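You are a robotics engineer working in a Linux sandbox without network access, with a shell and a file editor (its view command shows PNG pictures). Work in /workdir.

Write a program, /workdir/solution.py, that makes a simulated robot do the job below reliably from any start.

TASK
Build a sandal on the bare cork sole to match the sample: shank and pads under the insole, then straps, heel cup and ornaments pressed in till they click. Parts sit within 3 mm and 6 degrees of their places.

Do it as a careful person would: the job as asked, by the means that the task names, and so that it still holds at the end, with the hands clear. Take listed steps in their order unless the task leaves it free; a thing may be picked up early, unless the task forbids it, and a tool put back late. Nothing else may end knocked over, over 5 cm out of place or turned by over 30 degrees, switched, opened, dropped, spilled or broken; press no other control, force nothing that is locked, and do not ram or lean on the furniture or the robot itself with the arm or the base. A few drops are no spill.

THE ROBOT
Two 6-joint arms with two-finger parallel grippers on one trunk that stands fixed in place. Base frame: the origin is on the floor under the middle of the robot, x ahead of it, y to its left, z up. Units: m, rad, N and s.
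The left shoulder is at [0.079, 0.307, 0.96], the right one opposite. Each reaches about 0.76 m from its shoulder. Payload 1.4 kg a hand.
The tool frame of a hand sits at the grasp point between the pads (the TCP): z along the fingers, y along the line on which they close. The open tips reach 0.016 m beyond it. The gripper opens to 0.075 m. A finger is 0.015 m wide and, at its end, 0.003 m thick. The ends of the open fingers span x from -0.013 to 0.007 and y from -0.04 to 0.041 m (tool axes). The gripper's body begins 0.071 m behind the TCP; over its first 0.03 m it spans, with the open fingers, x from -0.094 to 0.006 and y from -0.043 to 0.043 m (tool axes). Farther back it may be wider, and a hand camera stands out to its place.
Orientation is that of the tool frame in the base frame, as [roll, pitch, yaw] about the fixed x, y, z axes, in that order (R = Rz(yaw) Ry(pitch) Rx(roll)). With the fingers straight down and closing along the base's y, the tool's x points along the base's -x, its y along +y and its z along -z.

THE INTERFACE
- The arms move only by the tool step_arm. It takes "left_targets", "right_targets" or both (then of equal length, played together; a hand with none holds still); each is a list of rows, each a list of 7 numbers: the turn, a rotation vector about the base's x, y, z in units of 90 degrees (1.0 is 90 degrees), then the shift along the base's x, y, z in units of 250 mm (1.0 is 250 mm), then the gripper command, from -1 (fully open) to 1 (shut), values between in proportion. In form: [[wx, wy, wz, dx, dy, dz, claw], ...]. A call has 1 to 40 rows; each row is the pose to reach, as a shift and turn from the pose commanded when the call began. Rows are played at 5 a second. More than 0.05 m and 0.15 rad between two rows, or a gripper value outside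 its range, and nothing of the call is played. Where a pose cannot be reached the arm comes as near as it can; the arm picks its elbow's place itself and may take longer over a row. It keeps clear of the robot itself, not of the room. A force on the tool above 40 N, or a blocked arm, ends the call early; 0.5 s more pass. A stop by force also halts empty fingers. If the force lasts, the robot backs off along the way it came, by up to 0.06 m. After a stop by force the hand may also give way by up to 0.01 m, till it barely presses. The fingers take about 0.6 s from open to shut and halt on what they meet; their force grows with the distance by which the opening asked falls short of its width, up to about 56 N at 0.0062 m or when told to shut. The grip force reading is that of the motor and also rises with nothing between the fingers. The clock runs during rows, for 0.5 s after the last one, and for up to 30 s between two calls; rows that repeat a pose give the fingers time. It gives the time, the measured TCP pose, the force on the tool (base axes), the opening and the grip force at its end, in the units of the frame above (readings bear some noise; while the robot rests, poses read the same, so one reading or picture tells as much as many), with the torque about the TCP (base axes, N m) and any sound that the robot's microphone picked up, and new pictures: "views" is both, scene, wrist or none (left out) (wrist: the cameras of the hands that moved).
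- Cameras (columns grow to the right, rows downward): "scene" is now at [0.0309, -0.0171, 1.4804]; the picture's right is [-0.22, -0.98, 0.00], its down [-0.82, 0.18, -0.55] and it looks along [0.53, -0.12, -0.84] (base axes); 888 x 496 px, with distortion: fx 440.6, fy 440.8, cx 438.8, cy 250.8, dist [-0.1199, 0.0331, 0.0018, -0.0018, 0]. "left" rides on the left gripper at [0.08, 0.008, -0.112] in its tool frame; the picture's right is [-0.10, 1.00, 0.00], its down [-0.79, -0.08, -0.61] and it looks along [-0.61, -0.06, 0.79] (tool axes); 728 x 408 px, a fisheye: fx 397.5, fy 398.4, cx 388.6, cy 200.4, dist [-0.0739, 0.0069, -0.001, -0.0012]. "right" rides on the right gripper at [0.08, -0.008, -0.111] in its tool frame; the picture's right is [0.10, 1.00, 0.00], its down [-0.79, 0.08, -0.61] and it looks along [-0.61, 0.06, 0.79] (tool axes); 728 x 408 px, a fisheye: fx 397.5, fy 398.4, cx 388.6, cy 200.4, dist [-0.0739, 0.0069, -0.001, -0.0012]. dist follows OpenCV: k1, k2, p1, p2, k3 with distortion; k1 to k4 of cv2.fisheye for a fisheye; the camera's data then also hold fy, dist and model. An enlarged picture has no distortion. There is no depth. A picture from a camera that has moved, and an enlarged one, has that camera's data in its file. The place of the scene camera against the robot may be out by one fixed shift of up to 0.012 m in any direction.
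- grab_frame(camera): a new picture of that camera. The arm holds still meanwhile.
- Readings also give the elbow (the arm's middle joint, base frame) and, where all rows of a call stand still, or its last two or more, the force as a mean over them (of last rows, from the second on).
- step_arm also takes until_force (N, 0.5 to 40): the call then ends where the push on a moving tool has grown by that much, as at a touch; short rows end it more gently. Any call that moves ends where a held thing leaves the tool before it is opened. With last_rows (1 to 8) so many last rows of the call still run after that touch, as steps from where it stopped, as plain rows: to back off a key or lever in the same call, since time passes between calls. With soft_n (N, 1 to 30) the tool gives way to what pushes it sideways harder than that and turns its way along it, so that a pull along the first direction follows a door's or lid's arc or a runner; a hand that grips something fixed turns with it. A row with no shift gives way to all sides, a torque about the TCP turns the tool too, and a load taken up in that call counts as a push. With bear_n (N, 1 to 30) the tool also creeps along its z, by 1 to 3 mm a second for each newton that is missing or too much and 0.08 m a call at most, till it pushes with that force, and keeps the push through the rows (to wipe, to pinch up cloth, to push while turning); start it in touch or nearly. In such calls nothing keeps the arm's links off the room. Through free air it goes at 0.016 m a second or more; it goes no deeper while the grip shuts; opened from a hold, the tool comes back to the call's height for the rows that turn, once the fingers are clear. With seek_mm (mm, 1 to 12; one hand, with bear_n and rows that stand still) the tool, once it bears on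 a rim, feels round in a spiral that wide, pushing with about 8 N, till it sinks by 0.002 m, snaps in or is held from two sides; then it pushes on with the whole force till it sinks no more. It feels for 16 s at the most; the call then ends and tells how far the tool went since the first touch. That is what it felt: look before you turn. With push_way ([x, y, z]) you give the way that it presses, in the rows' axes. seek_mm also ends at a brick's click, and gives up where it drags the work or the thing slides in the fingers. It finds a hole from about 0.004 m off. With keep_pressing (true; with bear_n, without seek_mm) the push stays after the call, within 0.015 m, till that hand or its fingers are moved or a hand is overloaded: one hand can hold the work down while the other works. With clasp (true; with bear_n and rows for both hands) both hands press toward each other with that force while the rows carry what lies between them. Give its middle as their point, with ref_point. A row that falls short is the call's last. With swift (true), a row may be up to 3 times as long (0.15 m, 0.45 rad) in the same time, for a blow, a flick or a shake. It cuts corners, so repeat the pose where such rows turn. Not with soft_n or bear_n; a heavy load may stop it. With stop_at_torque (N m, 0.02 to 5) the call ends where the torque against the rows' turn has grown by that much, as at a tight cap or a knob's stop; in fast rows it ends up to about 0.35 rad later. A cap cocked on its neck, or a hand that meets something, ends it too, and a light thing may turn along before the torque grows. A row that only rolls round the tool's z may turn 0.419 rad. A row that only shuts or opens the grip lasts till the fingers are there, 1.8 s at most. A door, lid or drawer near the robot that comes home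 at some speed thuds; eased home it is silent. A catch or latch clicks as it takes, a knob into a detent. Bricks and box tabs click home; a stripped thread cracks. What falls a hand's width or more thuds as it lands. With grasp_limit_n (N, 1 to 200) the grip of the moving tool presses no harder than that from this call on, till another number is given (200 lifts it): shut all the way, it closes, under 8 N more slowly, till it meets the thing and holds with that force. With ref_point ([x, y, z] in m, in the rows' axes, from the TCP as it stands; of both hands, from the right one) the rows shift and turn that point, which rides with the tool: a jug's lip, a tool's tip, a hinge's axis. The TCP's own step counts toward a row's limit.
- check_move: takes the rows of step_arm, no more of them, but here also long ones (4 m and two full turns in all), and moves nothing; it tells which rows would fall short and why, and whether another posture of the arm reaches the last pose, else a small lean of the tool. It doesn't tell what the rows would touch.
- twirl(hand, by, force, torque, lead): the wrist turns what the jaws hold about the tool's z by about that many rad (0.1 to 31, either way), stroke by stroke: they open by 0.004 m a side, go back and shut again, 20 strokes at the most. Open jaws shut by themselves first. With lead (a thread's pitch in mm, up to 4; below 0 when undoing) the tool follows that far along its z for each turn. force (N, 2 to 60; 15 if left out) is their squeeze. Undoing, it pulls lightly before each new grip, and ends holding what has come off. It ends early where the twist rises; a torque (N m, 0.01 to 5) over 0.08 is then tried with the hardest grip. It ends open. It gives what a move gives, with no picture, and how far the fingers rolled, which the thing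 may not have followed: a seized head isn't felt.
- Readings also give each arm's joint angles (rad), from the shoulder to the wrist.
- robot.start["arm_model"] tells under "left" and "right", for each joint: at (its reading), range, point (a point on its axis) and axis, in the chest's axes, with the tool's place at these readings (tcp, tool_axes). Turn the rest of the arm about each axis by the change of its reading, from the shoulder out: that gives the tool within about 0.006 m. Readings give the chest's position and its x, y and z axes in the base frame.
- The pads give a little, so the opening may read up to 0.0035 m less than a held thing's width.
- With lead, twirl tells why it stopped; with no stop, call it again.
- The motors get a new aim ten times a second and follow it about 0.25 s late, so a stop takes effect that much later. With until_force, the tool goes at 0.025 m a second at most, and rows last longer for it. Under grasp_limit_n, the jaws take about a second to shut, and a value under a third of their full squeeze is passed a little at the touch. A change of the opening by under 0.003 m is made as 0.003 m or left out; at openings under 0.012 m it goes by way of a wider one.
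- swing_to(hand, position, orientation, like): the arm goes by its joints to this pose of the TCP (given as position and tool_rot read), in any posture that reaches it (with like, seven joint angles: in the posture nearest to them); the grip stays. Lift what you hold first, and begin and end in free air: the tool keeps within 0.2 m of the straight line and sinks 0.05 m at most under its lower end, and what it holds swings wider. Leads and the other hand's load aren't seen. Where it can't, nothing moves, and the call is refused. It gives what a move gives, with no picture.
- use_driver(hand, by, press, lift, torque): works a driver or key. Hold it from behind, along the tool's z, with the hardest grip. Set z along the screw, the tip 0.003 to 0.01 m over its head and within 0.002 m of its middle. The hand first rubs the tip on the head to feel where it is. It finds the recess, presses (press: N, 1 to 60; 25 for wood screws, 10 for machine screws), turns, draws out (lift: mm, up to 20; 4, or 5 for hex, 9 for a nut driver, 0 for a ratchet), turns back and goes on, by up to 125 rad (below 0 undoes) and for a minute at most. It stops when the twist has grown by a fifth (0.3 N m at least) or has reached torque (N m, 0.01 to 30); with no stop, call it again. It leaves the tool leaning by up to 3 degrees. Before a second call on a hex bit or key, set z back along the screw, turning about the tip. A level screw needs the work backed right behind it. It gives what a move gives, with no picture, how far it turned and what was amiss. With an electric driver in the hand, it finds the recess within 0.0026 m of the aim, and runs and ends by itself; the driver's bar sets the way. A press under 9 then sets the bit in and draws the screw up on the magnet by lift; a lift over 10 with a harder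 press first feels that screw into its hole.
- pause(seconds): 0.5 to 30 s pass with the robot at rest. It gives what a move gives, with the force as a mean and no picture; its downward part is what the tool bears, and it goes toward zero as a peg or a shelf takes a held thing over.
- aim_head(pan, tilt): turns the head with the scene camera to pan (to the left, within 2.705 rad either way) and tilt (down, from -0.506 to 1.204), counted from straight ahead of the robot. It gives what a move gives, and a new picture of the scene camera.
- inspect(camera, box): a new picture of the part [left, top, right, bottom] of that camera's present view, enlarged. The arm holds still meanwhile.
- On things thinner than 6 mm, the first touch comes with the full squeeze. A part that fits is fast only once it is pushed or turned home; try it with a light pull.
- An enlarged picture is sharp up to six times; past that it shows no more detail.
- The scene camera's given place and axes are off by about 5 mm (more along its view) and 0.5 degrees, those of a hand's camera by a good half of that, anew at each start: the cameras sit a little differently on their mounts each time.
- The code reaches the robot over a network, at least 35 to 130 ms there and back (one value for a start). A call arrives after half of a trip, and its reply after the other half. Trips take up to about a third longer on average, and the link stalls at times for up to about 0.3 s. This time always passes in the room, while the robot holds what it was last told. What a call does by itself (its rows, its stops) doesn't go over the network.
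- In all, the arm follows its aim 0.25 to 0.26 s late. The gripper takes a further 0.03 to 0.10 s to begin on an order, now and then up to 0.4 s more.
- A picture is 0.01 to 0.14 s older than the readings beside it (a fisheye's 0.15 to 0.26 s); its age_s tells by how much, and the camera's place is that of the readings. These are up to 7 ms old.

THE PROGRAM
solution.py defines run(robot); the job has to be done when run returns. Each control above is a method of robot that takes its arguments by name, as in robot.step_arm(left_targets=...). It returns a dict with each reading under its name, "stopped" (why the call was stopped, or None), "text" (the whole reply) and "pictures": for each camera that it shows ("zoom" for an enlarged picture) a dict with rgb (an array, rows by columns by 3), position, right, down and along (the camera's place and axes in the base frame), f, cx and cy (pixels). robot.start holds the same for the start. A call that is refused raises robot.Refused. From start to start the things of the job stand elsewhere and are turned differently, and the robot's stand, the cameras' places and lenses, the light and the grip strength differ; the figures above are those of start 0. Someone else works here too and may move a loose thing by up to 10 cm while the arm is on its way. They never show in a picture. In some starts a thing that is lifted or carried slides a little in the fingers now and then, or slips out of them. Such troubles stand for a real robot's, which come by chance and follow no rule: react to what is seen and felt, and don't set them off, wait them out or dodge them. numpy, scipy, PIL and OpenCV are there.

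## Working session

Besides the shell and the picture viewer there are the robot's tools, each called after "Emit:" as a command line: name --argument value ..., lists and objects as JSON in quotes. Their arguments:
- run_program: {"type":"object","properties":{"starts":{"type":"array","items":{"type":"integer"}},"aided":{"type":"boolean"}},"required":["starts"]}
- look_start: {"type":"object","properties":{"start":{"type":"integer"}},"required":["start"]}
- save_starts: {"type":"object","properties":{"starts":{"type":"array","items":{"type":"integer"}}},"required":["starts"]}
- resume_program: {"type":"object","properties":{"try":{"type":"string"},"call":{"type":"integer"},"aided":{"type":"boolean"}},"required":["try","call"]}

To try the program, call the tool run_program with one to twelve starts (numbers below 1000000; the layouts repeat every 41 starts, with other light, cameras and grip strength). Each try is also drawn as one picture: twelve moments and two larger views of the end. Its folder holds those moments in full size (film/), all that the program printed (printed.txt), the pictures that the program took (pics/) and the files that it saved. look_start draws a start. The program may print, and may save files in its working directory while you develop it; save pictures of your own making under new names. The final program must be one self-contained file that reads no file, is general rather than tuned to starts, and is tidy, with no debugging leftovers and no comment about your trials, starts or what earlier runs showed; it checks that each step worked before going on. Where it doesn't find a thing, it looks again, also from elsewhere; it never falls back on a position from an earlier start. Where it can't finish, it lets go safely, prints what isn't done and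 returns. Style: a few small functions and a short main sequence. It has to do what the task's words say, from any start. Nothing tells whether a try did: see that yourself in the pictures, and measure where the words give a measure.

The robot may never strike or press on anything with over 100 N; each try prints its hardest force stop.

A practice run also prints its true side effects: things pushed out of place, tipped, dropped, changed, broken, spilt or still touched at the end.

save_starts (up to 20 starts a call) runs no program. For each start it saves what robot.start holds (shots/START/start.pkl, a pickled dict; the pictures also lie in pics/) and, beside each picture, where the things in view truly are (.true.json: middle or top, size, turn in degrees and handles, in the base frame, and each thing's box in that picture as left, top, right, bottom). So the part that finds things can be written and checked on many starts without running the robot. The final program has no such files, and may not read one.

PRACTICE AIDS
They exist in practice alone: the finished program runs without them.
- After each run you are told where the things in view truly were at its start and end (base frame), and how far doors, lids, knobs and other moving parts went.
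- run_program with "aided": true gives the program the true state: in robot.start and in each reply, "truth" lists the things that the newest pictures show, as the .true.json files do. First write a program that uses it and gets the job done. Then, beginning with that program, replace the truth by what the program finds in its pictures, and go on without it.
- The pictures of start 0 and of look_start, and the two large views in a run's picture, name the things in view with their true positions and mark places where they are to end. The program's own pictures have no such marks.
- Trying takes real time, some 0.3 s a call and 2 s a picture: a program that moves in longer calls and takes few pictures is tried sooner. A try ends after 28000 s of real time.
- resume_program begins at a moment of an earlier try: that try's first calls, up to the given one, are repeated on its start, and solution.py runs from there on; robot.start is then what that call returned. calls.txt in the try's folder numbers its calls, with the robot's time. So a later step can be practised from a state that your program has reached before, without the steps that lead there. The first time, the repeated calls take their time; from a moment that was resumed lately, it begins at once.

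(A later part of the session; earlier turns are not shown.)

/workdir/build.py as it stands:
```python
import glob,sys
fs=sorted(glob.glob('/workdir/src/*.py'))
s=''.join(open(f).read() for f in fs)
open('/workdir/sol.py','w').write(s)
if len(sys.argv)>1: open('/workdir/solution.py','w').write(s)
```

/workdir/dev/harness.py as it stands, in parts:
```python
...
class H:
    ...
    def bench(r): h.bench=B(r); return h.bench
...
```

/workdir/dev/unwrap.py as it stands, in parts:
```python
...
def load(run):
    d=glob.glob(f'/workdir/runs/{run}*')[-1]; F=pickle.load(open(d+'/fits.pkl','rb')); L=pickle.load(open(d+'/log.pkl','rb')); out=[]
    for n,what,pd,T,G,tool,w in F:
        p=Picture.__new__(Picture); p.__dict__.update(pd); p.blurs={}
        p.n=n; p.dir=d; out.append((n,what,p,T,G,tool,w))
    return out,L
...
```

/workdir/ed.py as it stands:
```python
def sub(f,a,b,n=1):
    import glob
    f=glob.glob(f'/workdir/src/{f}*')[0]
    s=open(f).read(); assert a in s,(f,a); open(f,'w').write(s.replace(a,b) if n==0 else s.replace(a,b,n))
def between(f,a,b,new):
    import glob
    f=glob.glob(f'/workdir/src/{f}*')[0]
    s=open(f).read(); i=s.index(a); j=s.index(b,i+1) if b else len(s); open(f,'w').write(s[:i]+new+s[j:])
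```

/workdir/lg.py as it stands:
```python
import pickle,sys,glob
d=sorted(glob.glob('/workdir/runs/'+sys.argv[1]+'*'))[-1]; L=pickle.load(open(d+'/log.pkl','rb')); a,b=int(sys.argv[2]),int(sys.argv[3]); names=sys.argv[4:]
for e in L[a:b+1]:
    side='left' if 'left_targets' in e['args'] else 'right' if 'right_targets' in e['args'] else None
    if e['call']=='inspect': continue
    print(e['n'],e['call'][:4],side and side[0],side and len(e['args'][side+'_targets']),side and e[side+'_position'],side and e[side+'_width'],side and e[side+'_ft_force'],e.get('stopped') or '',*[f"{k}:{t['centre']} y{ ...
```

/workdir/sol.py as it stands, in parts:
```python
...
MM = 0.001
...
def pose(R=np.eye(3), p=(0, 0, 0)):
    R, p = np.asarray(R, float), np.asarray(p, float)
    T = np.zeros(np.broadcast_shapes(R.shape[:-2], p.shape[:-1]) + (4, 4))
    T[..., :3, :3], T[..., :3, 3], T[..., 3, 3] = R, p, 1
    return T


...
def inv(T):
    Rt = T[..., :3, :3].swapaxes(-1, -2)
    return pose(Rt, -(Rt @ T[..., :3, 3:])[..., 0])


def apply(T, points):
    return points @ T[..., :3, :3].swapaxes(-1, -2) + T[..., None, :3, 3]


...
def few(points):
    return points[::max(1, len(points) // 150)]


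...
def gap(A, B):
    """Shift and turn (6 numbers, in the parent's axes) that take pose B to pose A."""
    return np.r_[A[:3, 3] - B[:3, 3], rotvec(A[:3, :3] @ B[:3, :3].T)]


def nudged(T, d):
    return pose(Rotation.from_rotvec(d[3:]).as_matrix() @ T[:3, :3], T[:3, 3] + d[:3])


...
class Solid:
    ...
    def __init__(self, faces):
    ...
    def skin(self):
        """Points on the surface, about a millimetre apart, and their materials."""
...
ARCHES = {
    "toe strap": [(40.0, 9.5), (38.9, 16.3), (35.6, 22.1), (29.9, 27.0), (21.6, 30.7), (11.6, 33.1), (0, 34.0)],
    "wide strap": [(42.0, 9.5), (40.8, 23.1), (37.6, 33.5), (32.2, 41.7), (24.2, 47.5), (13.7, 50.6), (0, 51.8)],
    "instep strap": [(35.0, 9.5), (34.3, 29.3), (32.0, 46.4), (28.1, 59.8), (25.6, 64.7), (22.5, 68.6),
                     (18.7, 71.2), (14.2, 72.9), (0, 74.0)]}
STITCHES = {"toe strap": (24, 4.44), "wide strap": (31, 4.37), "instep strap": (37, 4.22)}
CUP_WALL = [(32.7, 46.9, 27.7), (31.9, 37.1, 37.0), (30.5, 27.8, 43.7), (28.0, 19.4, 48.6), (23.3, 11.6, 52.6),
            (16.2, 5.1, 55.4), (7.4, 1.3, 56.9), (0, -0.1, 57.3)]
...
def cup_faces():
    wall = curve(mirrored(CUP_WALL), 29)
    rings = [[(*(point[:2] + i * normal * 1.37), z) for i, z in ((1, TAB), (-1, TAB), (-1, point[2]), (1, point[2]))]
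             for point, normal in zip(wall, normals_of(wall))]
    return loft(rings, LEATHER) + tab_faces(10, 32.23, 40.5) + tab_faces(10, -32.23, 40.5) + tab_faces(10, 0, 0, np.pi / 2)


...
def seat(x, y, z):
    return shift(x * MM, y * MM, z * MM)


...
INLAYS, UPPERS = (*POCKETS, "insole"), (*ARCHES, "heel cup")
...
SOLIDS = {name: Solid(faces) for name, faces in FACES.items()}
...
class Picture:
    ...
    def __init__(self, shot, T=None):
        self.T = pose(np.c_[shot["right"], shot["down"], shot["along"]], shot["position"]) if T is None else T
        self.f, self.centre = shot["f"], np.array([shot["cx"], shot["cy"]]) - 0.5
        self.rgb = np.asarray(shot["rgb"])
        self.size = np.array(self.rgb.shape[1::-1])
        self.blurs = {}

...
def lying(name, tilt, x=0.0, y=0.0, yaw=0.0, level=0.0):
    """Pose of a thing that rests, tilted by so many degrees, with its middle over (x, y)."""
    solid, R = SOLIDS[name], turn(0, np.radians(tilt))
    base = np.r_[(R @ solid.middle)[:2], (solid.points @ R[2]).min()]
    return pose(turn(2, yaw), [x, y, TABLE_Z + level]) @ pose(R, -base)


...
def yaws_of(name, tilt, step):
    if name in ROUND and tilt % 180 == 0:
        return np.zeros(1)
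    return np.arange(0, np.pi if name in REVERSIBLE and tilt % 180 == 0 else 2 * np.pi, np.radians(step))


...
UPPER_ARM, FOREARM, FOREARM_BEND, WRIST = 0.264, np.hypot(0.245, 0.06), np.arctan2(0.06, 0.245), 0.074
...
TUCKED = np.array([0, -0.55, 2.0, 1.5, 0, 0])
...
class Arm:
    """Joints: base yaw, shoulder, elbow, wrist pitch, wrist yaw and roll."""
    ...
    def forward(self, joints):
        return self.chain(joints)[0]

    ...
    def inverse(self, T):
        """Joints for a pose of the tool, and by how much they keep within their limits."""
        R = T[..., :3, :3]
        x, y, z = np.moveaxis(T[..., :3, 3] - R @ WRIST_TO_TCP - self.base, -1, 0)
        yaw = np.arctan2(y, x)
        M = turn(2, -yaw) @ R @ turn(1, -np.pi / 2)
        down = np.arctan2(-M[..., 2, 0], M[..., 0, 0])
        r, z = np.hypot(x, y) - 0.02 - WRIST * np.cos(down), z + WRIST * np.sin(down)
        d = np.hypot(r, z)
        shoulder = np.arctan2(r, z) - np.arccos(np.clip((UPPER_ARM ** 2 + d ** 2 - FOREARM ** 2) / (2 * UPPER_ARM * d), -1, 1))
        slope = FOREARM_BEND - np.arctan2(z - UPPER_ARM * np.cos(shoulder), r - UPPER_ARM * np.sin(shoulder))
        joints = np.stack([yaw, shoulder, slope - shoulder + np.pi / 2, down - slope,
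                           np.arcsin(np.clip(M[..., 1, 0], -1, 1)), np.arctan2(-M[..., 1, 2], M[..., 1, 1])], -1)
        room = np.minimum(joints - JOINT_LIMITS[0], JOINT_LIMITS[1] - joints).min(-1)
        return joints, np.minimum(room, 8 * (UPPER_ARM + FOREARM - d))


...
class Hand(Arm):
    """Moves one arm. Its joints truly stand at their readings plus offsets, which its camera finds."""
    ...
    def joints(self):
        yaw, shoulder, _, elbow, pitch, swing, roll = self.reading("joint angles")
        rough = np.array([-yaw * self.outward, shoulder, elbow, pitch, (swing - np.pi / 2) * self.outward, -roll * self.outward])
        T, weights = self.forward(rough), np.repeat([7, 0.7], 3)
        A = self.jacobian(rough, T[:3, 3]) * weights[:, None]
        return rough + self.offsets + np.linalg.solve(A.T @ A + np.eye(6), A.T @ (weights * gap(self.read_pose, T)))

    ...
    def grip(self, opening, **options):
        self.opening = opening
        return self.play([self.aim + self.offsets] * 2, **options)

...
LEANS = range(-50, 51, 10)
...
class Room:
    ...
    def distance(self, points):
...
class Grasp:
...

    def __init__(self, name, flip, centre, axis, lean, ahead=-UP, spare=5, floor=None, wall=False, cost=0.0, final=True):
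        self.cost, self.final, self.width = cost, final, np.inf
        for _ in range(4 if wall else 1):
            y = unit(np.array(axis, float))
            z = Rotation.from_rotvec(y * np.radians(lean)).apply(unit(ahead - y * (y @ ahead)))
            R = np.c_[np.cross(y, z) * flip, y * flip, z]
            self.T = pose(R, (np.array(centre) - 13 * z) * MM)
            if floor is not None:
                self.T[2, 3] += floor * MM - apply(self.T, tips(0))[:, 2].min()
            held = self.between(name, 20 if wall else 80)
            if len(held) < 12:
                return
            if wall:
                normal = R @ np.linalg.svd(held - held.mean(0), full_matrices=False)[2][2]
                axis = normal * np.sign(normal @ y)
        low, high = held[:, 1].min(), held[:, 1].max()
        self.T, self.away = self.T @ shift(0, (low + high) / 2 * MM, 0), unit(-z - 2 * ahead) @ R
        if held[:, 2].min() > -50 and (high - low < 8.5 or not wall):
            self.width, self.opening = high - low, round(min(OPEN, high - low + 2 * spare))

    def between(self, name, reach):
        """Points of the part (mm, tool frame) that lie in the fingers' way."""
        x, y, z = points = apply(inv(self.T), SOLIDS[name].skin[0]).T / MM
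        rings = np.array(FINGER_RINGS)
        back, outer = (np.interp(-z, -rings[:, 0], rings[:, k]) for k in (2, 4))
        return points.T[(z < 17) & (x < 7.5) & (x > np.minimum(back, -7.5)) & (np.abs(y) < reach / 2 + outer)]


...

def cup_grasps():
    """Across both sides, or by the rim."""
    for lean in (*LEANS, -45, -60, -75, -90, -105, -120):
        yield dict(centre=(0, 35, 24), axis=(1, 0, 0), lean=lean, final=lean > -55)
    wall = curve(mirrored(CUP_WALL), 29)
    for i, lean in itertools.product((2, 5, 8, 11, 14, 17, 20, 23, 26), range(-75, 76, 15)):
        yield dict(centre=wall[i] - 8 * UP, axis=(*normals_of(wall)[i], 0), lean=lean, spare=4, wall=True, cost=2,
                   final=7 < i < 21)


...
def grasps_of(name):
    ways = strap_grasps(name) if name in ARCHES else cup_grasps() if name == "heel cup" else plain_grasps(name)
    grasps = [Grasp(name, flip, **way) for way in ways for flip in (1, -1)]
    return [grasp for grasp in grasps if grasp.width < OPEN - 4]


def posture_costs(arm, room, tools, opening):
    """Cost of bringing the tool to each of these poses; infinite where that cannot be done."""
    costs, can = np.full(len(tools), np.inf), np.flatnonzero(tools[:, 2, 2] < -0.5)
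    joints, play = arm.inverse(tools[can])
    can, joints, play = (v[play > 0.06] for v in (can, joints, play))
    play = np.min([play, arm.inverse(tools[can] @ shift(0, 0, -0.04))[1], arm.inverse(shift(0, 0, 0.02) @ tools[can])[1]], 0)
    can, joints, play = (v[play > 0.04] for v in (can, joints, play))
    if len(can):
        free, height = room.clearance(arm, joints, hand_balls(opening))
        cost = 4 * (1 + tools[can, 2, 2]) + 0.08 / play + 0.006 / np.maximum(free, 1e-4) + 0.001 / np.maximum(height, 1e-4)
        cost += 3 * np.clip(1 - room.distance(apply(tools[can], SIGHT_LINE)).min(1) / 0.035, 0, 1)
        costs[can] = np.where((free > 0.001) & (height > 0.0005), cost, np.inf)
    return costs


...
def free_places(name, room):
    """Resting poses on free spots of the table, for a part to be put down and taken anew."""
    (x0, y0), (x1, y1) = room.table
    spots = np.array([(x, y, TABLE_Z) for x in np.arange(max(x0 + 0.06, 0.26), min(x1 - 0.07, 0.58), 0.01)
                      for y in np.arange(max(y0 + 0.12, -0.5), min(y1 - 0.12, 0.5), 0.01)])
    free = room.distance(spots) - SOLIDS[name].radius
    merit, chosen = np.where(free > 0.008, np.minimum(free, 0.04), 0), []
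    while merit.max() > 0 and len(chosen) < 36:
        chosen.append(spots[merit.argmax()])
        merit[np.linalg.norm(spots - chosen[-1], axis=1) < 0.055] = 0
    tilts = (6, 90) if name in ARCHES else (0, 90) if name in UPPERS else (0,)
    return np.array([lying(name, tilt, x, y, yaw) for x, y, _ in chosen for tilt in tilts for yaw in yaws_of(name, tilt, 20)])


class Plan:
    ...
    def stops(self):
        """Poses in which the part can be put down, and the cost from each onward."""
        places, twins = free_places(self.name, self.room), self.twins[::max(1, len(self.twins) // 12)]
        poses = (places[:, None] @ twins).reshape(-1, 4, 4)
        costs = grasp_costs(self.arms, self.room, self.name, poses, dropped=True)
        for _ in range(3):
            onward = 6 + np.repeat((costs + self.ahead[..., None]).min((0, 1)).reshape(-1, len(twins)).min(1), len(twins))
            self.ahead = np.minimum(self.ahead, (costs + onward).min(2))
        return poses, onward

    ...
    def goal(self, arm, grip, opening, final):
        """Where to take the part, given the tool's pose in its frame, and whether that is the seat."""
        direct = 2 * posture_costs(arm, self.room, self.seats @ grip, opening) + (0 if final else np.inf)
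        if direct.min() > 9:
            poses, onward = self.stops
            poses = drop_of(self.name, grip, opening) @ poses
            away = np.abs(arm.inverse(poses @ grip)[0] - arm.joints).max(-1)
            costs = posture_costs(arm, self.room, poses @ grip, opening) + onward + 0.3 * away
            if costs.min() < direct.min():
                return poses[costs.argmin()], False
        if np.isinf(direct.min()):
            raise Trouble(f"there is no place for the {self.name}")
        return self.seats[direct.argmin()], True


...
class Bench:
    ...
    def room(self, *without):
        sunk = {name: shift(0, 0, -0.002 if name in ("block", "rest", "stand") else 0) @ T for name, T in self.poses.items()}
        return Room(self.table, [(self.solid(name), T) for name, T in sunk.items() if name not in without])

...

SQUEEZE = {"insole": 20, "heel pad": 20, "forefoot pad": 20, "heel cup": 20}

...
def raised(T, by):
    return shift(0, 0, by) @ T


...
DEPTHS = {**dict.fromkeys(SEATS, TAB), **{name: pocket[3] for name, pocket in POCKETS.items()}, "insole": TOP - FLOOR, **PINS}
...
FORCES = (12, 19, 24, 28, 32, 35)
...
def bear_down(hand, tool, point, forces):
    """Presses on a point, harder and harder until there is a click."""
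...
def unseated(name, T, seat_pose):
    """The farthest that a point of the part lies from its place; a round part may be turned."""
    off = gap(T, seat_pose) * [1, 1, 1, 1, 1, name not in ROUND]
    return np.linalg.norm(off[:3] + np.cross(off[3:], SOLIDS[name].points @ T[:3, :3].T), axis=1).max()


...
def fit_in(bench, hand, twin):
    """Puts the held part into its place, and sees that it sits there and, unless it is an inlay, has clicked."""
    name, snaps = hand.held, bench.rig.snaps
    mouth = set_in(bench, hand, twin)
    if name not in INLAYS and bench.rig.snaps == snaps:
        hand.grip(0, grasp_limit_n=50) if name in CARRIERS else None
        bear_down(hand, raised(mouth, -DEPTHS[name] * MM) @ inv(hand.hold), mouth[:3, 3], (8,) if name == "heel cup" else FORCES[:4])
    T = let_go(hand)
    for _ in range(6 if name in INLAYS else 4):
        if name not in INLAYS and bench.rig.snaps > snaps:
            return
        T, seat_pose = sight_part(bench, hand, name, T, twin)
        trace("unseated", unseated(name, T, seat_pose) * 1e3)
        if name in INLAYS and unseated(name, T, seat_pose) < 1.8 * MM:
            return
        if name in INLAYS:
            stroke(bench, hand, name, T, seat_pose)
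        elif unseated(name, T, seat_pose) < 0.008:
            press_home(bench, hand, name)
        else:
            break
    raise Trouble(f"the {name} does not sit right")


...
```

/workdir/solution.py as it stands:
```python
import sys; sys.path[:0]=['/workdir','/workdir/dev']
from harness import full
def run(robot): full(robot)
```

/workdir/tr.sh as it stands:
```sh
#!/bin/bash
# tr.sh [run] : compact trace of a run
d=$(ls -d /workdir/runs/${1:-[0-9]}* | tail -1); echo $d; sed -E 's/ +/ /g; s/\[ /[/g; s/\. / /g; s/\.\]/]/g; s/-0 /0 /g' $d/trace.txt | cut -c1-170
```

```bash
cd /workdir && ./tr.sh 043_start2 | awk -F'[][]' '$2>452 && $2<484' | grep -vE "sole [rl]" | cut -c1-140 | head -30;  ./tr.sh 043_start2 | awk -F'[][]' '$2>110 && $2<172' | grep -E "aim|touch|down|gripped" | cut -c1-130 | head -24
```

```text
[454] hold heel cup l q 0.86 n 510 [-0.5 -0.2 0.6 -0.4 -0.1 0.5]
[456] hold heel cup l q 0.63 n 513 [0.1 -0.2 -0.2 0 0 -0.2]
[456] aim [-5 -0.2 -13.1 0.6 1.1 0.7] miss 3.3 tilt 0.7 TRUE [3.7 0.8 11.4] yaw 0.0 tilt 1
[458] hold heel cup l q 0.56 n 514 [0 0 0.1 -0.1 0 0 ]
[458] aim [-3.1 -0.4 -6 0.5 0.6 0.1] miss 2.0 tilt 0.7 TRUE [2.7 0.8 6.4] yaw 0.0 tilt 1
[460] hold heel cup l q 0.68 n 515 [0 0.1 0 0 0 0 ]
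[460] aim [-1.7 1.4 -5.6 1.2 0.3 0 ] miss 0.4 tilt 0.8 TRUE [1.7 -1.2 5.4] yaw 1.0 tilt 1
[461] landed [-0.9 0.9 -5.2 -0.6 0.6 0.1]
[463] down [-0.6 0.2 -8 -0.7 0.3 0.1] TRUE [-0.3 0.8 -7.6] yaw 1.0 tilt 1
[464] pressed 8 [-0.7 -0.1 0.6 -0.8 0.4 0 ] [-1.3, 0.9, 7.4] 0 TRUE [-0.3 -0.2 0.9] yaw 1.0 tilt 0
[469] part heel cup l q 0.88 n 320 [-0.2 0 1 0.1 0 -0.2]
[469] unseated 0.6925142271677078
[472] over [1.1 -0.3 6.2 -3.1 -2.1 1.5] [0 0 -1]
[474] pressed 12 [-0.7 -0.2 -3.9 0.1 0 -0.1] [-0.1, 1.1, 9.5] 0 TRUE [-0.3 0.8 0.9] yaw 0.0 tilt 3
[475] pressed 19 [-0.8 0.1 -5.2 0.1 0.2 0 ] [0.8, -0.3, 17.0] 0 TRUE [-0.3 0.8 0.9] yaw 0.0 tilt 3
[476] pressed 24 [-1.3 -0.1 -6.6 0.1 0.3 0 ] [1.8, 0.3, 22.7] 0 TRUE [-0.3 0.8 0.9] yaw 0.0 tilt 3
[477] pressed 28 [-2.5 0.5 -8.4 0.2 0.6 0 ] [-0.3, 0.8, 25.3] 0 TRUE [-0.3 0.8 0.9] yaw 0.0 tilt 3
[478] pressed 32 [-3.1 0.7 -9.9 0.3 0.9 0 ] [0.8, 0.4, 28.4] 0 TRUE [-0.3 1.8 0.9] yaw 0.0 tilt 4
[479] pressed 35 [-4.4 1 -14.3 0.5 1.4 0 ] [-0.5, 0.7, 29.7] 0 TRUE [-0.3 1.8 0.9] yaw 1.0 tilt 4
[482] home 0.7349102773246329
[482] part heel cup l q 0.73 n 362 [-0.3 0 0.8 0.1 -0.3 0 ]
[482] unseated 0.7988941006210243
[116] gripped forefoot pad 28.099999999999998 29.999999999969997 16.5
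[123] touch [-2 1 0 0.2 1.3 -0.7] stretch [0.4 0 -0.6] TRUE [-2.7 21.1 0.4] yaw -1.0 tilt 2
[125] aim [1.3 -2 -0.1 -0.8 -0.2 -0.2] miss 2.5 tilt 0.3 TRUE [-2.7 2.1 0.4] yaw 0.0 tilt 2
[127] aim [1.7 -0.3 -3.8 0 0.6 0.5] miss 3.0 tilt 0.9 TRUE [-1.7 -0.9 6.4] yaw -1.0 tilt 2
[129] aim [-3.3 1.7 -9.2 0 1 -0.2] miss 1.2 tilt 0.6 TRUE [2.3 -1.9 10.4] yaw 0.0 tilt 1
[131] aim [-0.5 2.9 -1.3 0.5 1.1 0.6] miss 2.8 tilt 1.1 TRUE [-0.7 -1.9 4.4] yaw -1.0 tilt 2
[133] aim [0.2 -0.2 -2.7 0.6 0.2 0.3] miss 1.4 tilt 0.6 TRUE [-1.7 0.1 3.4] yaw 0.0 tilt 2
[135] aim [0 0.1 -2.7 0.7 0 0.1] miss 0.9 tilt 0.6 TRUE [-0.7 0.1 3.4] yaw 0.0 tilt 2
[137] down [-0.7 0.7 -1.5 -0.3 0.3 0 ] TRUE [-1.7 1.1 -0.6] yaw 0.0 tilt 3
[140] aim [0.8 -0.8 1.4 0.6 -1.1 -0.7] miss 0.9 tilt 1.1 TRUE [-1.7 1.1 -0.6] yaw 0.0 tilt 2
[142] aim [-0.3 -2.3 -3.2 -0.2 0.5 -0.1] miss 3.1 tilt 0.4 TRUE [-0.7 2.1 4.4] yaw 0.0 tilt 1
[144] aim [-1.4 0.2 -3 0.4 0.7 0.3] miss 0.9 tilt 0.5 TRUE [0.3 0.1 4.4] yaw 0.0 tilt 1
[146] aim [-1.7 1.4 -5.7 0.4 0.2 0.5] miss 0.5 tilt 0.3 TRUE [0.3 -1.9 6.4] yaw 0.0 tilt 2
[148] down [1.2 -1.1 -1 -0.1 0.2 -0.6] TRUE [0.3 -0.9 0.4] yaw 0.0 tilt 2
[151] aim [-1.8 1.3 -2.4 0.4 1.3 0.6] miss 1.7 tilt 0.9 TRUE [0.3 -0.9 3.4] yaw 0.0 tilt 1
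[153] aim [0 0.5 -1.2 0.5 1.8 0.3] miss 0.5 tilt 1.8 TRUE [-1.7 -0.9 2.4] yaw 1.0 tilt 1
[155] aim [2.5 0.6 -9.6 0.5 -0.1 -0.1] miss 5.1 tilt 0.3 TRUE [-2.7 -1.9 13.4] yaw 1.0 tilt 2
[157] aim [-0.9 0.8 -6.9 0.4 0.4 -0.1] miss 1.1 tilt 0.1 TRUE [-0.7 -0.9 8.4] yaw 1.0 tilt 2
[159] aim [0.4 -0.5 -5.8 0.4 0.3 -0.1] miss 2.6 tilt 0.4 TRUE [-1.7 0.1 7.4] yaw 1.0 tilt 2
[161] aim [-3.5 2 -8.8 0.8 1.9 -0.2] miss 1.5 tilt 0.9 TRUE [2.2 -1.9 9.4] yaw 1.0 tilt 2
[163] aim [1.5 -1 1.6 0.6 -0.3 -0.9] miss 1.5 tilt 0.8 TRUE [-2.8 1.1 -0.6] yaw 1.0 tilt 2
[165] aim [1.6 -1.9 -4.4 0.1 1.1 -0.3] miss 4.1 tilt 1.4 TRUE [-2.8 2.1 5.4] yaw 1.0 tilt 1
[167] aim [2.2 -1.3 1.8 0.2 0.8 -0.3] miss 2.0 tilt 1.4 TRUE [-2.8 2.1 -0.6] yaw 0.0 tilt 1
[169] aim [4 -3.2 -7 0 0.2 0.4] miss 7.6 tilt 1.0 TRUE [-4.8 4.1 8.4] yaw 0.0 tilt 2
```

```bash
cd /workdir && cat dev/js.py | head -30; ./tr.sh 043_start2 | awk -F'[][]' '$2>124 && $2<172' | grep -E "sole|hold" | cut -c1-90 | head -24
```

```text
import sys,pickle,glob; sys.path[:0]=['/workdir','/workdir/dev']
from sol import *
np.set_printoptions(precision=1,suppress=True,linewidth=200)
d=glob.glob('/workdir/runs/'+sys.argv[1]+'*')[-1]; L=pickle.load(open(d+'/log.pkl','rb')); a,b=int(sys.argv[2]),int(sys.argv[3]); side=sys.argv[4]
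st=pickle.load(open(sys.argv[5],'rb')); hd=st['hands'][side=='right']
class R: readings=dict(L[0])
h=Hand.__new__(Hand); h.__dict__.update({k:v for k,v in hd.items() if k!='hold'}); h.rig=R; h.offsets=np.zeros(6); cmd=h.forward(h.aim)
for e in L[1:b+1]:
    if side+'_targets' not in e['args']: continue
    u0=h.joints; R.readings.update(e); rows=np.array(e['args'][side+'_targets'])
    aims=h.inverse(np.array([nudged(cmd,np.r_[r[3:6]*.25,r[:3]*np.pi/2]) for r in rows]))[0]; cmd=h.forward(aims[-1])
    if e['n']>=a and len(rows)<=5 and len(rows)>2: print(e['n'],len(rows),'peak',(aims[-2]-u0)*1e3,'last',(aims[-1]-u0)*1e3,'moved',(h.joints-u0)*1e3)
[125] hold forefoot pad l q 0.87 n 689 [-0.9 0 0.5 0.4 -0.3 0.2]
[125] sole l q 0.84 n 823 [-0.2 -1.1 0.9 0 0 -0.1]
[127] hold forefoot pad l q 0.84 n 692 [0.2 0.1 -0.1 0.1 -0.6 -0.3]
[127] sole l q 0.84 n 808 [0.6 -0.3 1.3 -0.1 -0.2 0.2]
[129] hold forefoot pad l q 0.88 n 714 [-0.5 0.3 0.5 0.5 0.7 -0.1]
[129] sole l q 0.86 n 780 [-0.4 0.6 -1.3 0 0.2 -0.1]
[131] hold forefoot pad l q 0.74 n 699 [0.2 -0.1 -0.3 0.1 -0.8 -0.2]
[131] sole l q 0.85 n 806 [-1.1 1.5 0.9 0.3 0.1 0.2]
[133] hold forefoot pad l q 0.86 n 679 [0.1 -0.2 0 -0.5 0 -0.5]
[133] sole l q 0.85 n 803 [1.8 -0.2 -0.8 -0.3 -0.1 -0.1]
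[135] hold forefoot pad l q 0.86 n 692 [-0.2 0 0.1 0 0.3 -0.1]
[135] sole l q 0.85 n 815 [-0.1 -0.8 -0.1 0 -0.1 -0.1]
[137] sole l q 0.85 n 806 [-0.3 0.3 -0.5 0 0.1 0 ]
[140] hold forefoot pad l q 0.89 n 689 [0 -0.2 0 -0.3 0.9 0.8]
[140] sole l q 0.85 n 803 [0.3 -0.2 0.8 -0.1 -0.1 0.1]
[142] hold forefoot pad l q 0.78 n 690 [0.1 0 -0.1 0 -0.6 0 ]
[142] sole l q 0.84 n 805 [-0.9 -0.5 -0.1 0 0 0 ]
[144] hold forefoot pad l q 0.84 n 693 [0.1 0.2 -0.1 0.1 0 -0.3]
[144] sole l q 0.85 n 797 [0.4 0 0.1 -0.1 0 0 ]
[146] hold forefoot pad l q 0.88 n 699 [-0.6 0.1 0.5 0.3 0.5 -0.5]
[146] sole l q 0.85 n 815 [0.2 0.2 -0.1 0.1 0 0.1]
[148] sole l q 0.83 n 823 [0.5 0.7 -0.3 0 0.1 0.1]
[151] hold forefoot pad l q 0.85 n 684 [-0.2 0 0.3 -0.1 -1.1 -0.1]
[151] sole l q 0.84 n 808 [-1.1 -1 0.2 -0.1 0 -0.3]
```

```bash
cd /workdir && cat > dev/js.py <<'E'
import sys,pickle,glob; sys.path[:0]=['/workdir','/workdir/dev']
from sol import *
np.set_printoptions(precision=0,suppress=True,linewidth=200)
d=glob.glob('/workdir/runs/'+sys.argv[1]+'*')[-1]; L=pickle.load(open(d+'/log.pkl','rb')); k,a,b=map(int,sys.argv[2:5]); side=sys.argv[5]
st=pickle.load(open(f'{d}/state{k}.pkl','rb')); hd=st['hands'][side=='right']
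class R: readings=dict(L[0])
for e in L[:k+1]: R.readings.update(e)
h=Hand.__new__(Hand); h.__dict__.update({k:v for k,v in hd.items() if k!='hold'}); h.rig=R; print('lags',h.lags*1e3); h.offsets=np.zeros(6); cmd=h.forward(h.aim)
f=lambda v:' '.join(f'{x:4.0f}' for x in v*1e3)
for e in L[k+1:b+1]:
    if side+'_targets' not in e['args']: continue
    u0=h.joints; R.readings.update(e); rows=np.array(e['args'][side+'_targets'])
    aims=h.inverse(np.array([nudged(cmd,np.r_[r[3:6]*.25,r[:3]*np.pi/2]) for r in rows]))[0]; cmd=h.forward(aims[-1])
    if e['n']==a: print(u0.round(2).tolist())
    if e['n']>=a and len(rows)>2: print(e['n'],len(rows),'peak',f(aims[-2]-u0),'| last',f(aims[-1]-u0),'| moved',f(h.joints-u0))
E
python3 dev/js.py 043_start2 110 124 170 left
```

```text
lags [[ -6. -20.  -9. -11.  -8.  -7.]
 [  6.  12.   3.   6.   8.   4.]]
[-0.74, 1.16, 0.76, 0.94, 0.18, -0.66]
124 9 peak  -38  122 -235  119   32  -45 | last  -32  104 -230  112   24  -39 | moved  -32  116 -234  118   21  -38
126 5 peak    8  -41   30  -36  -14    9 | last    2  -26   26  -29   -6    3 | moved    0  -34   49  -33   -9    3
128 4 peak    1    1   -7  -15   17  -15 | last    1    1   -7  -10    9   -9 | moved    1    1  -15   -2    9  -10
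130 4 peak   10  -22   33  -35  -20    9 | last    4  -10   31  -28  -13    3 | moved    1  -14   55  -35  -14    3
132 5 peak   14   43  -86   62  -12  -13 | last    8   31  -81   58   -5   -7 | moved    9   24  -54   45   -8   -6
134 4 peak    0    5  -14   -4    8  -12 | last    0    5  -14    3    3   -5 | moved   -2    1   -2   -2    1   -5
136 10 peak    0   28  -14    6    2   -1 | last    0   16  -14    6    2   -1 | moved    0    9   -0   -0   -0    0
138 3 peak    0    5  -14    6    2   -1 | last    0    5  -14    6    2   -1 | moved    0   -3   -8    4    0   -1
139 6 peak   -5  -13    4   -6    4    3 | last   -0   -1   -6    2    2   -0 | moved   -0   -0   12   -6    1    0
141 5 peak  -13  -31   14  -16   27   17 | last   -7  -17    4   -9   20   11 | moved   -6  -22   27  -12   21   12
143 4 peak   -0    3  -14  -12  -15   -6 | last   -0    3  -14   -5   -9   -2 | moved    1    2   -2  -10   -7    0
145 4 peak   -0    3  -14   14  -10  -14 | last   -0    3  -14    6   -3   -7 | moved    0    1  -11    7   -2   -7
147 10 peak   -0   33  -14    2   -1   -1 | last   -0   20  -14    2   -1   -1 | moved    2   24  -21    7   -2   -0
149 3 peak   -0    3  -14    2   -1   -1 | last   -0    3  -14    2   -1   -1 | moved   -0    7  -13    0    0    0
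150 6 peak   -8  -41   29  -11    7   -3 | last   -2  -28   19   -5    0   -1 | moved   -3  -30   44  -17    2   -0
152 4 peak    0    2  -14   19    2  -18 | last    0    2  -14   14   -1  -12 | moved    1    1    3    6   -2  -12
154 5 peak   12  123 -256  158  -22   -9 | last    6  110 -246  153  -15   -3 | moved    5  108 -261  163  -17   -6
156 4 peak    8   66  -85   27   14   11 | last    2   57  -89   30    8    6 | moved    2   10   -2  -12    3    5
158 4 peak    1   14  -14    2    0    9 | last    1   14  -14   10    2    3 | moved   -1    4   -4    9    0    3
160 4 peak    1   14  -14  -14   -2    8 | last    1   14  -14   -3    2    3 | moved    1   10  -28    4    0    4
162 5 peak    9   40  -30   34  -18    8 | last    3   35  -40   31  -11    3 | moved    2  -15   64  -25  -10    0
164 5 peak   -9   52  -94   61   17   23 | last   -2   47 -104   63    9   17 | moved   -2    8  -38   28    6   14
166 4 peak    0   14  -14  -10   -9   13 | last    0   14  -14   -2   -1    7 | moved    0    0   21  -19   -4    5
168 5 peak   11   44  -77   63  -15   14 | last    4   39  -87   65   -7    9 | moved    2    8  -46   46   -8    8
170 4 peak    1   14  -14  -22   13  -11 | last    1   14  -14  -14    5   -6 | moved    0   -5   16  -24    5   -9
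```

```bash
cd /workdir && cat > dev/drift.py <<'E'
import sys,pickle,glob; sys.path[:0]=['/workdir','/workdir/dev']
from sol import *
d=glob.glob('/workdir/runs/'+sys.argv[1]+'*')[-1]; L=pickle.load(open(d+'/log.pkl','rb'))
f=lambda v:' '.join(f'{x:5.1f}' for x in v*1e3)
for side in('left','right'):
    class R: readings=dict(L[0])
    h=Hand.__new__(Hand); Arm.__init__(h,side); h.rig=R; h.offsets=np.zeros(6); cmd=h.read_pose; acc=[]
    for e in L[1:]:
        R.readings.update({k:v for k,v in e.items() if k.startswith(side)})
        if e['call']=='swing_to' and e['args']['hand']==side: cmd=pose(Rotation.from_euler('xyz',e['args']['orientation']).as_matrix(),e['args']['position'])
        if side+'_targets' not in e['args']: continue
        r=e['args'][side+'_targets'][-1]; cmd=nudged(cmd,np.r_[np.array(r[3:6])*.25,np.array(r[:3])*np.pi/2])
        if e['stopped']: print(e['n'],e['stopped']); cmd=h.read_pose
        if any(k in e['text'] for k in('short','reach')): print(e['n'],e['text'][:200])
        if abs(h.joints[1:]-TUCKED[1:]).max()<.05: print(side,e['n'],f(gap(cmd,h.read_pose)),'|',f(h.inverse(cmd)[0]-h.joints))
E
python3 dev/drift.py 043_start2; python3 lg.py 043_start2 154 156 text 2>/dev/null | cut -c1-400 | head
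```

```text
left 3  -2.8  -1.4  -0.9  -9.9   7.4  16.8 |  13.5   0.2   3.4   8.9   0.1  -2.4
left 4  -1.7  -2.4  -0.7  -9.5   4.4   2.3 |   4.0  -1.9   3.5   9.0  -0.5   1.8
left 35  -0.2   0.2  -0.9  -4.4   3.2   1.0 |  -0.2   4.0   1.7  -0.2   1.8  -1.1
left 173   1.1  -0.4   0.6   0.6  -0.1   1.7 |  -8.2   1.0  -3.0   1.6   2.4  -9.7
left 193   1.1   2.1  -0.8  -1.3  -0.9   1.7 |   3.9   7.5   0.4  -7.9  -2.4   2.1
left 294  -0.0   1.3   0.2  -3.4   0.8   1.3 |   5.1   7.5  -4.1   0.1  -1.3   4.6
left 426   0.3  -0.5  -0.1  -4.1   1.8   1.0 |  -2.9   3.3  -1.5   3.1   0.6  -4.5
left 522  -0.8   0.9   1.2   3.9   1.7   7.7 |   4.9   1.1  -5.8   2.2   3.2  -2.2
left 537   0.3   0.8  -0.2   3.3  -0.5   1.4 |  -2.2   0.8   0.5  -3.4   2.5  -3.0
left 551  -1.5  -2.1   0.4  -9.4   8.4  16.5 |  -0.8   1.2  -2.8  12.6   7.3 -15.3
left 552   1.1   1.1   3.1   4.8   0.2  -7.1 |  -6.7   5.6 -15.2   5.1   2.4  -0.8
left 566  -2.7  -3.6  -1.3  -3.2   4.8  19.3 |   2.1 -13.5  11.2   7.1   6.3 -16.6
left 567   0.4  -0.5  -0.5  -2.9   1.9   2.9 |  -4.8   1.3   1.9   0.2   1.9  -6.6
left 582  -0.1   0.9  -0.6  -2.9   5.3   0.6 |   0.9   6.2  -0.5  -0.9   2.4   2.2
left 597  -1.1  -2.6  -0.3  -9.6   6.0   1.3 |  -2.9  -1.4   1.5  10.3   1.8  -3.5
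right 5   0.2   0.8  -2.0  12.7   2.4   2.3 |   0.4   5.3   6.3   0.3   3.4  -0.4
right 6   0.8   1.0  -1.9  12.7   2.4   7.3 |   5.0   5.4   6.0   0.2   3.5  -1.8
right 53   0.2  -0.6  -1.7  10.3   4.5   2.8 |  -1.4   9.6   3.3  -1.7   1.5  -3.0
right 232  -2.6   2.7  -1.0  11.2   3.5  -1.2 |  -8.9  -5.0   6.0  10.2   5.0  -6.6
right 233  -1.8   1.0  -1.0  11.5   5.4  -0.7 |  -9.2   4.3   2.5   6.6   2.2  -8.4
right 399   1.2  -0.1   1.9  -3.0  -2.8  -1.6 |   4.3   2.2  -9.0   3.5   1.5   4.9
right 442   0.5   0.7   0.4   5.2  -3.0   3.1 |   0.2   1.6  -2.6   3.7   5.5  -1.8
154 step l 5 [0.4702, -0.0884, 0.8087] 0.0281 [-1.5, 1.6, 0.4] 
156 step l 4 [0.4725, -0.0881, 0.804] 0.0281 [-1.8, 2.3, 0.5] 
```

```bash
cd /workdir && python3 - <<'E'
from ed import *
sub('50','return joints, np.minimum(room, 8 * (UPPER_ARM + FOREARM - d))','return joints, np.minimum(room, 0.5 * (joints[..., 2] - FOREARM_BEND - 0.42))')
sub('50','"""Joints for a pose of the tool, and by how much they keep within their limits."""','"""Joints for a pose of the tool, and by how much they keep from their limits and the elbow from being straight."""')
sub('60','''        cost += 3 * np.clip(1 - room''','''        cost += 3 * np.maximum(1.25 - joints[:, 2], 0) + 3 * np.clip(1 - room''')
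between('60','def cup_grasps','    wall = curve','''def cup_grasps():
    """Across both sides, where a press bears on all tabs alike; across the front, to stand it up; or by the rim."""
    for y, z, lean in itertools.product((11, 14, 17, 20), (38, 42), LEANS):
        yield dict(centre=(0, y, z), axis=(1, 0, 0), lean=lean, pinch=CUP_MIDDLE)
    for lean in (*range(-45, 46, 15), -60, -75, -90, -105, -120):
        yield dict(centre=(0, 35, 24), axis=(1, 0, 0), lean=lean, final=False)
''')
sub('60','''wall=False, cost=0.0, final=True):
''','''wall=False, pinch=None, cost=0.0,
                 final=True):
''')
sub('60','''        self.T, self.away = self.T @ shift''','''        if pinch is not None:
            off = abs(apply(self.T, held[held[:, 1] > high - 0.3] * MM)[:, 1].mean() / MM - pinch)
            self.cost, high = off / 3, high if off < 3 else np.inf
        self.T, self.away = self.T @ shift''')
sub('60','high if off < 3 else np.inf','high')
sub('60','''            self.cost, high = off / 3, high
''','''            if off > 2:
                return
''')
sub('20','CUP_WALL = [','CUP_MIDDLE = 24\nCUP_WALL = [')
sub('60','''    free = room.distance(spots) - SOLIDS[name].radius
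''','''    free = room.distance(spots) - min(SOLIDS[name].radius, 0.042)
''')
sub('60','''    return np.array([lying(name, tilt, x, y, yaw) for x, y, _ in chosen for tilt in tilts for yaw in yaws_of(name, tilt, 20)])
''','''    poses = np.array([lying(name, tilt, x, y, yaw) for x, y, _ in chosen for tilt in tilts for yaw in yaws_of(name, tilt, 20)])
    points = apply(poses, few(SOLIDS[name].skin[0]))
    return poses[(room.distance(points).min(1) > 0.008) & ((points[..., :2] > room.table[0]) & (points[..., :2] < room.table[1])).all((1, 2))]
''')
sub('60','(costs + onward).min(2))','(costs + onward).min(2, initial=np.inf))')
sub('60','''            if costs.min() < direct.min():''','''            if costs.min(initial=np.inf) < direct.min():''')
sub('60','''            away = np.abs(arm.inverse(poses @ grip)[0] - arm.joints).max(-1)''','''            away = np.abs(arm.inverse(poses @ grip)[0] - arm.joints).max(-1)''')
sub('80',', "heel cup": 20}','}')
between('85','    if name not in INLAYS and bench.rig.snaps == snaps','    T = let_go','''    if name not in INLAYS and bench.rig.snaps == snaps:
        hand.grip(0, grasp_limit_n=30 if name in ARCHES else 45)
        middle = mouth @ seat(0, CUP_MIDDLE if name == "heel cup" else 0, 0)
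        bear_down(hand, raised(mouth, -DEPTHS[name] * MM) @ inv(hand.hold), middle[:3, 3], FORCES[:5])
''')
sub('85','elif unseated(name, T, seat_pose) < 0.008:','elif unseated(name, T, seat_pose) < 0.008 and name != "heel cup":')
E
python3 build.py; cat dev/tp.py dev/lay.py; python3 -c "
from sol import *
for g in grasps_of('heel cup'):
    if g.final and g.cost==0: print((g.T[:3,3]*1e3).round(0),g.T[:3,2].round(2),g.T[:3,0].round(2),round(g.width,1))
print(len(grasps_of('heel cup')))"
```

```text
from lay import *
class A(Arm):
    def __init__(s,side): super().__init__(side); s.joints=TUCKED.copy()
ARMS=[A('left'),A('right')]
ORDER=['shank','heel pad','forefoot pad','insole','toe strap','wide strap','instep strap','heel cup','small stud','buckle','large stud']
def full(s):
    P=layout(s); m=np.array([middle_of(n,T) for n,T in P.items()]); far=max(m[:,0].max()+.055,.6); y=(m[:,1].min()+m[:,1].max())/2
    far=max(far,P['sole'][0,3]+.2)
    for k in('block','rest','stand'):
        if k in P: P[k]=shift(0,0,-.002)@P[k]
    return np.array([[far-.42,y-.6],[far,y+.6]]),P
def desc(a,g,T): 
    z=(T@g.T)[:3,2]; return f"{a.side[0]}{np.degrees(np.arccos(-z[2])):.0f}"
if __name__=='__main__':
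  for s in map(int,sys.argv[1:]):
    tab,P=full(s); built=(); out=[]; t=time.time()
    for n in ORDER:
        if n in P:
            things=lambda:[(sandal(built) if k=='sole' else SOLIDS[k],T) for k,T in P.items() if k!=n]
            room=Room(tab,things()); seat=P['sole']@SEATS[n]
            plan=Plan(ARMS,n,seat,room); txt=''; T=P[n]
            try:
              for k in range(5):
                a,g,tool=plan.choose(T,room,0); grip=g.T; Tt=tool@inv(g.T)
                goal,done=plan.goal(a,grip,g.opening,g.final)
                txt+=(' ' if k==0 else ',')+desc(a,g,Tt)+'>'+desc(a,g,goal)[1:]; T=settled(n,goal)
                if done: break
              else: txt+=' LOOP'
            except Trouble as e: txt+=' FAIL '+str(e)[:8]
            out.append(n[:4]+txt); del P[n]
        built+=(n,)
    print(s,round(time.time()-t),'s',' | '.join(out),flush=True)
from tf import *
import glob
NAMES={**{n:n for n in SOLIDS},**TRUE,'rest':'insole rest','sign':'sample sign'}
def poses_from(tr):
    P={}
    for n,k in NAMES.items():
        k=[x for kk,x in tr.items() if kk.startswith(k)]
        if not k: continue
        t=k[0]; yaw=np.radians(t['yaw']+{'stand':180,'sign':90,'block':90,'rest':90}.get(n,0))
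        if t['size'][0]<t['size'][1] and n=='rest': yaw-=np.pi/2
        if t['size'][0]>t['size'][1] and n=='block': yaw-=np.pi/2
        P[n]=lying(n,t['tilt'],*t['centre'][:2],yaw,t['foot_top_z'][0]-.74)
    return P
def layout(s):
    tr={}
    for f in glob.glob(f'/workdir/shots/{s}/pics/*.true.json'):
        j=json.load(open(f))
        for t in (j if isinstance(j,list) else j.get('things',j)): tr[t['name']]=t
    return poses_from(tr)
if __name__=='__main__':
    F=pickle.load(open('/workdir/v/found.pkl','rb'))
    for s in range(30):
        P=layout(s); m=np.array([middle_of(n,T) for n,T in P.items()])
        print(s,[n for n in SOLIDS if n not in P],m.min(0)[:2],m.max(0)[:2],P['sole'][:2,3] if 'sole' in P else None,F[s][0].ravel() if s in F else '')
[ 0. 19. 48.] [ 0.   -0.64 -0.77] [ 0.    0.77 -0.64] 63.0
[ 0. 17. 49.] [ 0.   -0.5  -0.87] [ 0.    0.87 -0.5 ] 62.2
[ 0. 11. 51.] [ 0.  0. -1.] [ 0. -1.  0.] 62.5
[-0.  9. 51.] [ 0.    0.17 -0.98] [ 0.   -0.98 -0.17] 61.0
[ 0. 21. 50.] [ 0.   -0.77 -0.64] [ 0.    0.64 -0.77] 62.5
[ 0. 19. 52.] [ 0.   -0.64 -0.77] [ 0.    0.77 -0.64] 62.2
[-0. 17. 53.] [ 0.   -0.5  -0.87] [ 0.    0.87 -0.5 ] 61.0
[ 0. 13. 55.] [ 0.   -0.17 -0.98] [ 0.   -0.98  0.17] 62.5
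[-0. 11. 55.] [ 0.  0. -1.] [ 0. -1.  0.] 61.0
[ 0. 20. 49.] [ 0.   -0.5  -0.87] [ 0.    0.87 -0.5 ] 63.0
[ 0. 18. 50.] [ 0.   -0.34 -0.94] [ 0.    0.94 -0.34] 62.5
[-0. 16. 51.] [ 0.   -0.17 -0.98] [ 0.    0.98 -0.17] 61.5
[ 0. 12. 51.] [ 0.    0.17 -0.98] [ 0.   -0.98 -0.17] 62.5
[-0. 10. 50.] [ 0.    0.34 -0.94] [0.   0.94 0.34] 61.0
[-0. 10. 50.] [ 0.    0.34 -0.94] [ 0.   -0.94 -0.34] 61.8
[ 0. 22. 52.] [ 0.   -0.64 -0.77] [ 0.    0.77 -0.64] 62.5
[ 0. 20. 53.] [ 0.   -0.5  -0.87] [ 0.    0.87 -0.5 ] 62.5
[-0. 18. 54.] [ 0.   -0.34 -0.94] [ 0.    0.94 -0.34] 61.8
[-0. 16. 55.] [ 0.   -0.17 -0.98] [ 0.    0.98 -0.17] 61.0
[ 0. 16. 55.] [ 0.   -0.17 -0.98] [ 0.   -0.98  0.17] 63.0
[ 0. 14. 55.] [ 0.  0. -1.] [ 0. -1.  0.] 62.5
[-0. 12. 55.] [ 0.    0.17 -0.98] [ 0.   -0.98 -0.17] 61.8
[-0. 10. 54.] [ 0.    0.34 -0.94] [0.   0.94 0.34] 61.0
[-0. 10. 54.] [ 0.    0.34 -0.94] [ 0.   -0.94 -0.34] 61.0
[ 0. 19. 51.] [ 0.   -0.17 -0.98] [ 0.    0.98 -0.17] 62.5
[ 0. 17. 51.] [ 0.  0. -1.] [0. 1. 0.] 62.2
[-0. 15. 51.] [ 0.    0.17 -0.98] [0.   0.98 0.17] 62.1
[-0. 13. 50.] [ 0.    0.34 -0.94] [0.   0.94 0.34] 62.4
[ 0. 13. 50.] [ 0.    0.34 -0.94] [ 0.   -0.94 -0.34] 62.5
[-0. 11. 49.] [ 0.    0.5  -0.87] [0.   0.87 0.5 ] 62.4
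[-0. 11. 49.] [ 0.    0.5  -0.87] [ 0.   -0.87 -0.5 ] 62.4
[-0.  9. 48.] [ 0.    0.64 -0.77] [0.   0.77 0.64] 62.0
[-0.  9. 48.] [ 0.    0.64 -0.77] [ 0.   -0.77 -0.64] 62.0
[-0.  7. 46.] [ 0.    0.77 -0.64] [0.   0.64 0.77] 62.0
[-0.  7. 46.] [ 0.    0.77 -0.64] [ 0.   -0.64 -0.77] 62.0
[-0. 21. 54.] [ 0.   -0.34 -0.94] [ 0.    0.94 -0.34] 62.8
[ 0. 19. 55.] [ 0.   -0.17 -0.98] [ 0.    0.98 -0.17] 62.5
[ 0. 17. 55.] [ 0.  0. -1.] [0. 1. 0.] 62.2
[ 0. 15. 55.] [ 0.    0.17 -0.98] [0.   0.98 0.17] 62.2
[ 0. 15. 55.] [ 0.    0.17 -0.98] [ 0.   -0.98 -0.17] 62.5
[-0. 13. 54.] [ 0.    0.34 -0.94] [0.   0.94 0.34] 62.4
[-0. 13. 54.] [ 0.    0.34 -0.94] [ 0.   -0.94 -0.34] 62.4
[-0. 11. 53.] [ 0.    0.5  -0.87] [0.   0.87 0.5 ] 62.4
[-0. 11. 53.] [ 0.    0.5  -0.87] [ 0.   -0.87 -0.5 ] 62.4
[-0.  9. 52.] [ 0.    0.64 -0.77] [0.   0.77 0.64] 62.1
[-0.  9. 52.] [ 0.    0.64 -0.77] [ 0.   -0.77 -0.64] 62.1
[-0.  7. 50.] [ 0.    0.77 -0.64] [0.   0.64 0.77] 62.3
[-0.  7. 50.] [ 0.    0.77 -0.64] [ 0.   -0.64 -0.77] 62.3
195
```

```bash
cd /workdir && python3 - <<'E'
from ed import *
sub('60','''    for y, z, lean in itertools.product((11, 14, 17, 20), (38, 42), LEANS):
        yield dict(centre=(0, y, z)''','''    for y, lean in itertools.product((11, 14, 17, 20), LEANS):
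        yield dict(centre=(0, y, 38)''')
E
python3 build.py; cd dev; (python3 tp.py $(seq 0 2 29) > /tmp/a.txt 2>&1 &  python3 tp.py $(seq 1 2 29) > /tmp/b.txt 2>&1; wait); sort -n /tmp/a.txt /tmp/b.txt | sed 's/ | /|/g' | awk 'NR<=3 || /FAIL|LOOP|rror/' | cut -c1-260; sort -n /tmp/a.txt /tmp/b.txt | awk '{printf "%s ",$2}'
```

```text
0 14 s shan l30>30,r40>40|heel l50>50|fore l40>40,r20>20|inso r50>50|toe  r15>15,r51>40,r20>20|wide l47>38,r30>30|inst r3>3,r43>41,r30>30|heel r45>45,r30>30|smal r25>25|buck r50>50|larg r35>35
1 11 s shan l30>30|heel l35>35|fore l30>30|inso l20>20|toe  r51>40,r10>10|wide r2>2,r47>38,r20>20|inst r43>41,r20>20|heel r0>0,r45>45,l20>20|smal r10>10|buck r30>30|larg r25>25
2 10 s shan l30>30|heel l15>15|fore l30>30|inso l20>20|toe  r51>40,r10>10|wide r47>38,r20>20|inst r30>54,r30>30|heel r45>45,l20>20|smal r15>15|buck r20>20|larg r25>25
17 13 s shan l0>0|heel FAIL no hand |fore l30>30|inso l0>0|toe  r51>40,l0>0|wide r1>1,r47>38,l0>0|inst r30>54,l0>0|heel r30>30,r45>45,l0>0|smal l20>20|buck r50>50|larg l0>0
27 9 s shan FAIL no hand |heel l25>25|fore l30>30|inso l10>10|toe  l1>1,l51>40,l10>10|wide r2>2,l47>38,l0>0|inst r47>37,l20>20|heel r45>45,l30>30|smal r50>50|buck FAIL no hand |larg l40>40
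14 11 10 11 9 9 9 9 9 8 10 12 9 13 10 12 10 13 12 12 9 11 10 9 9 8 10 9 11 9 
```

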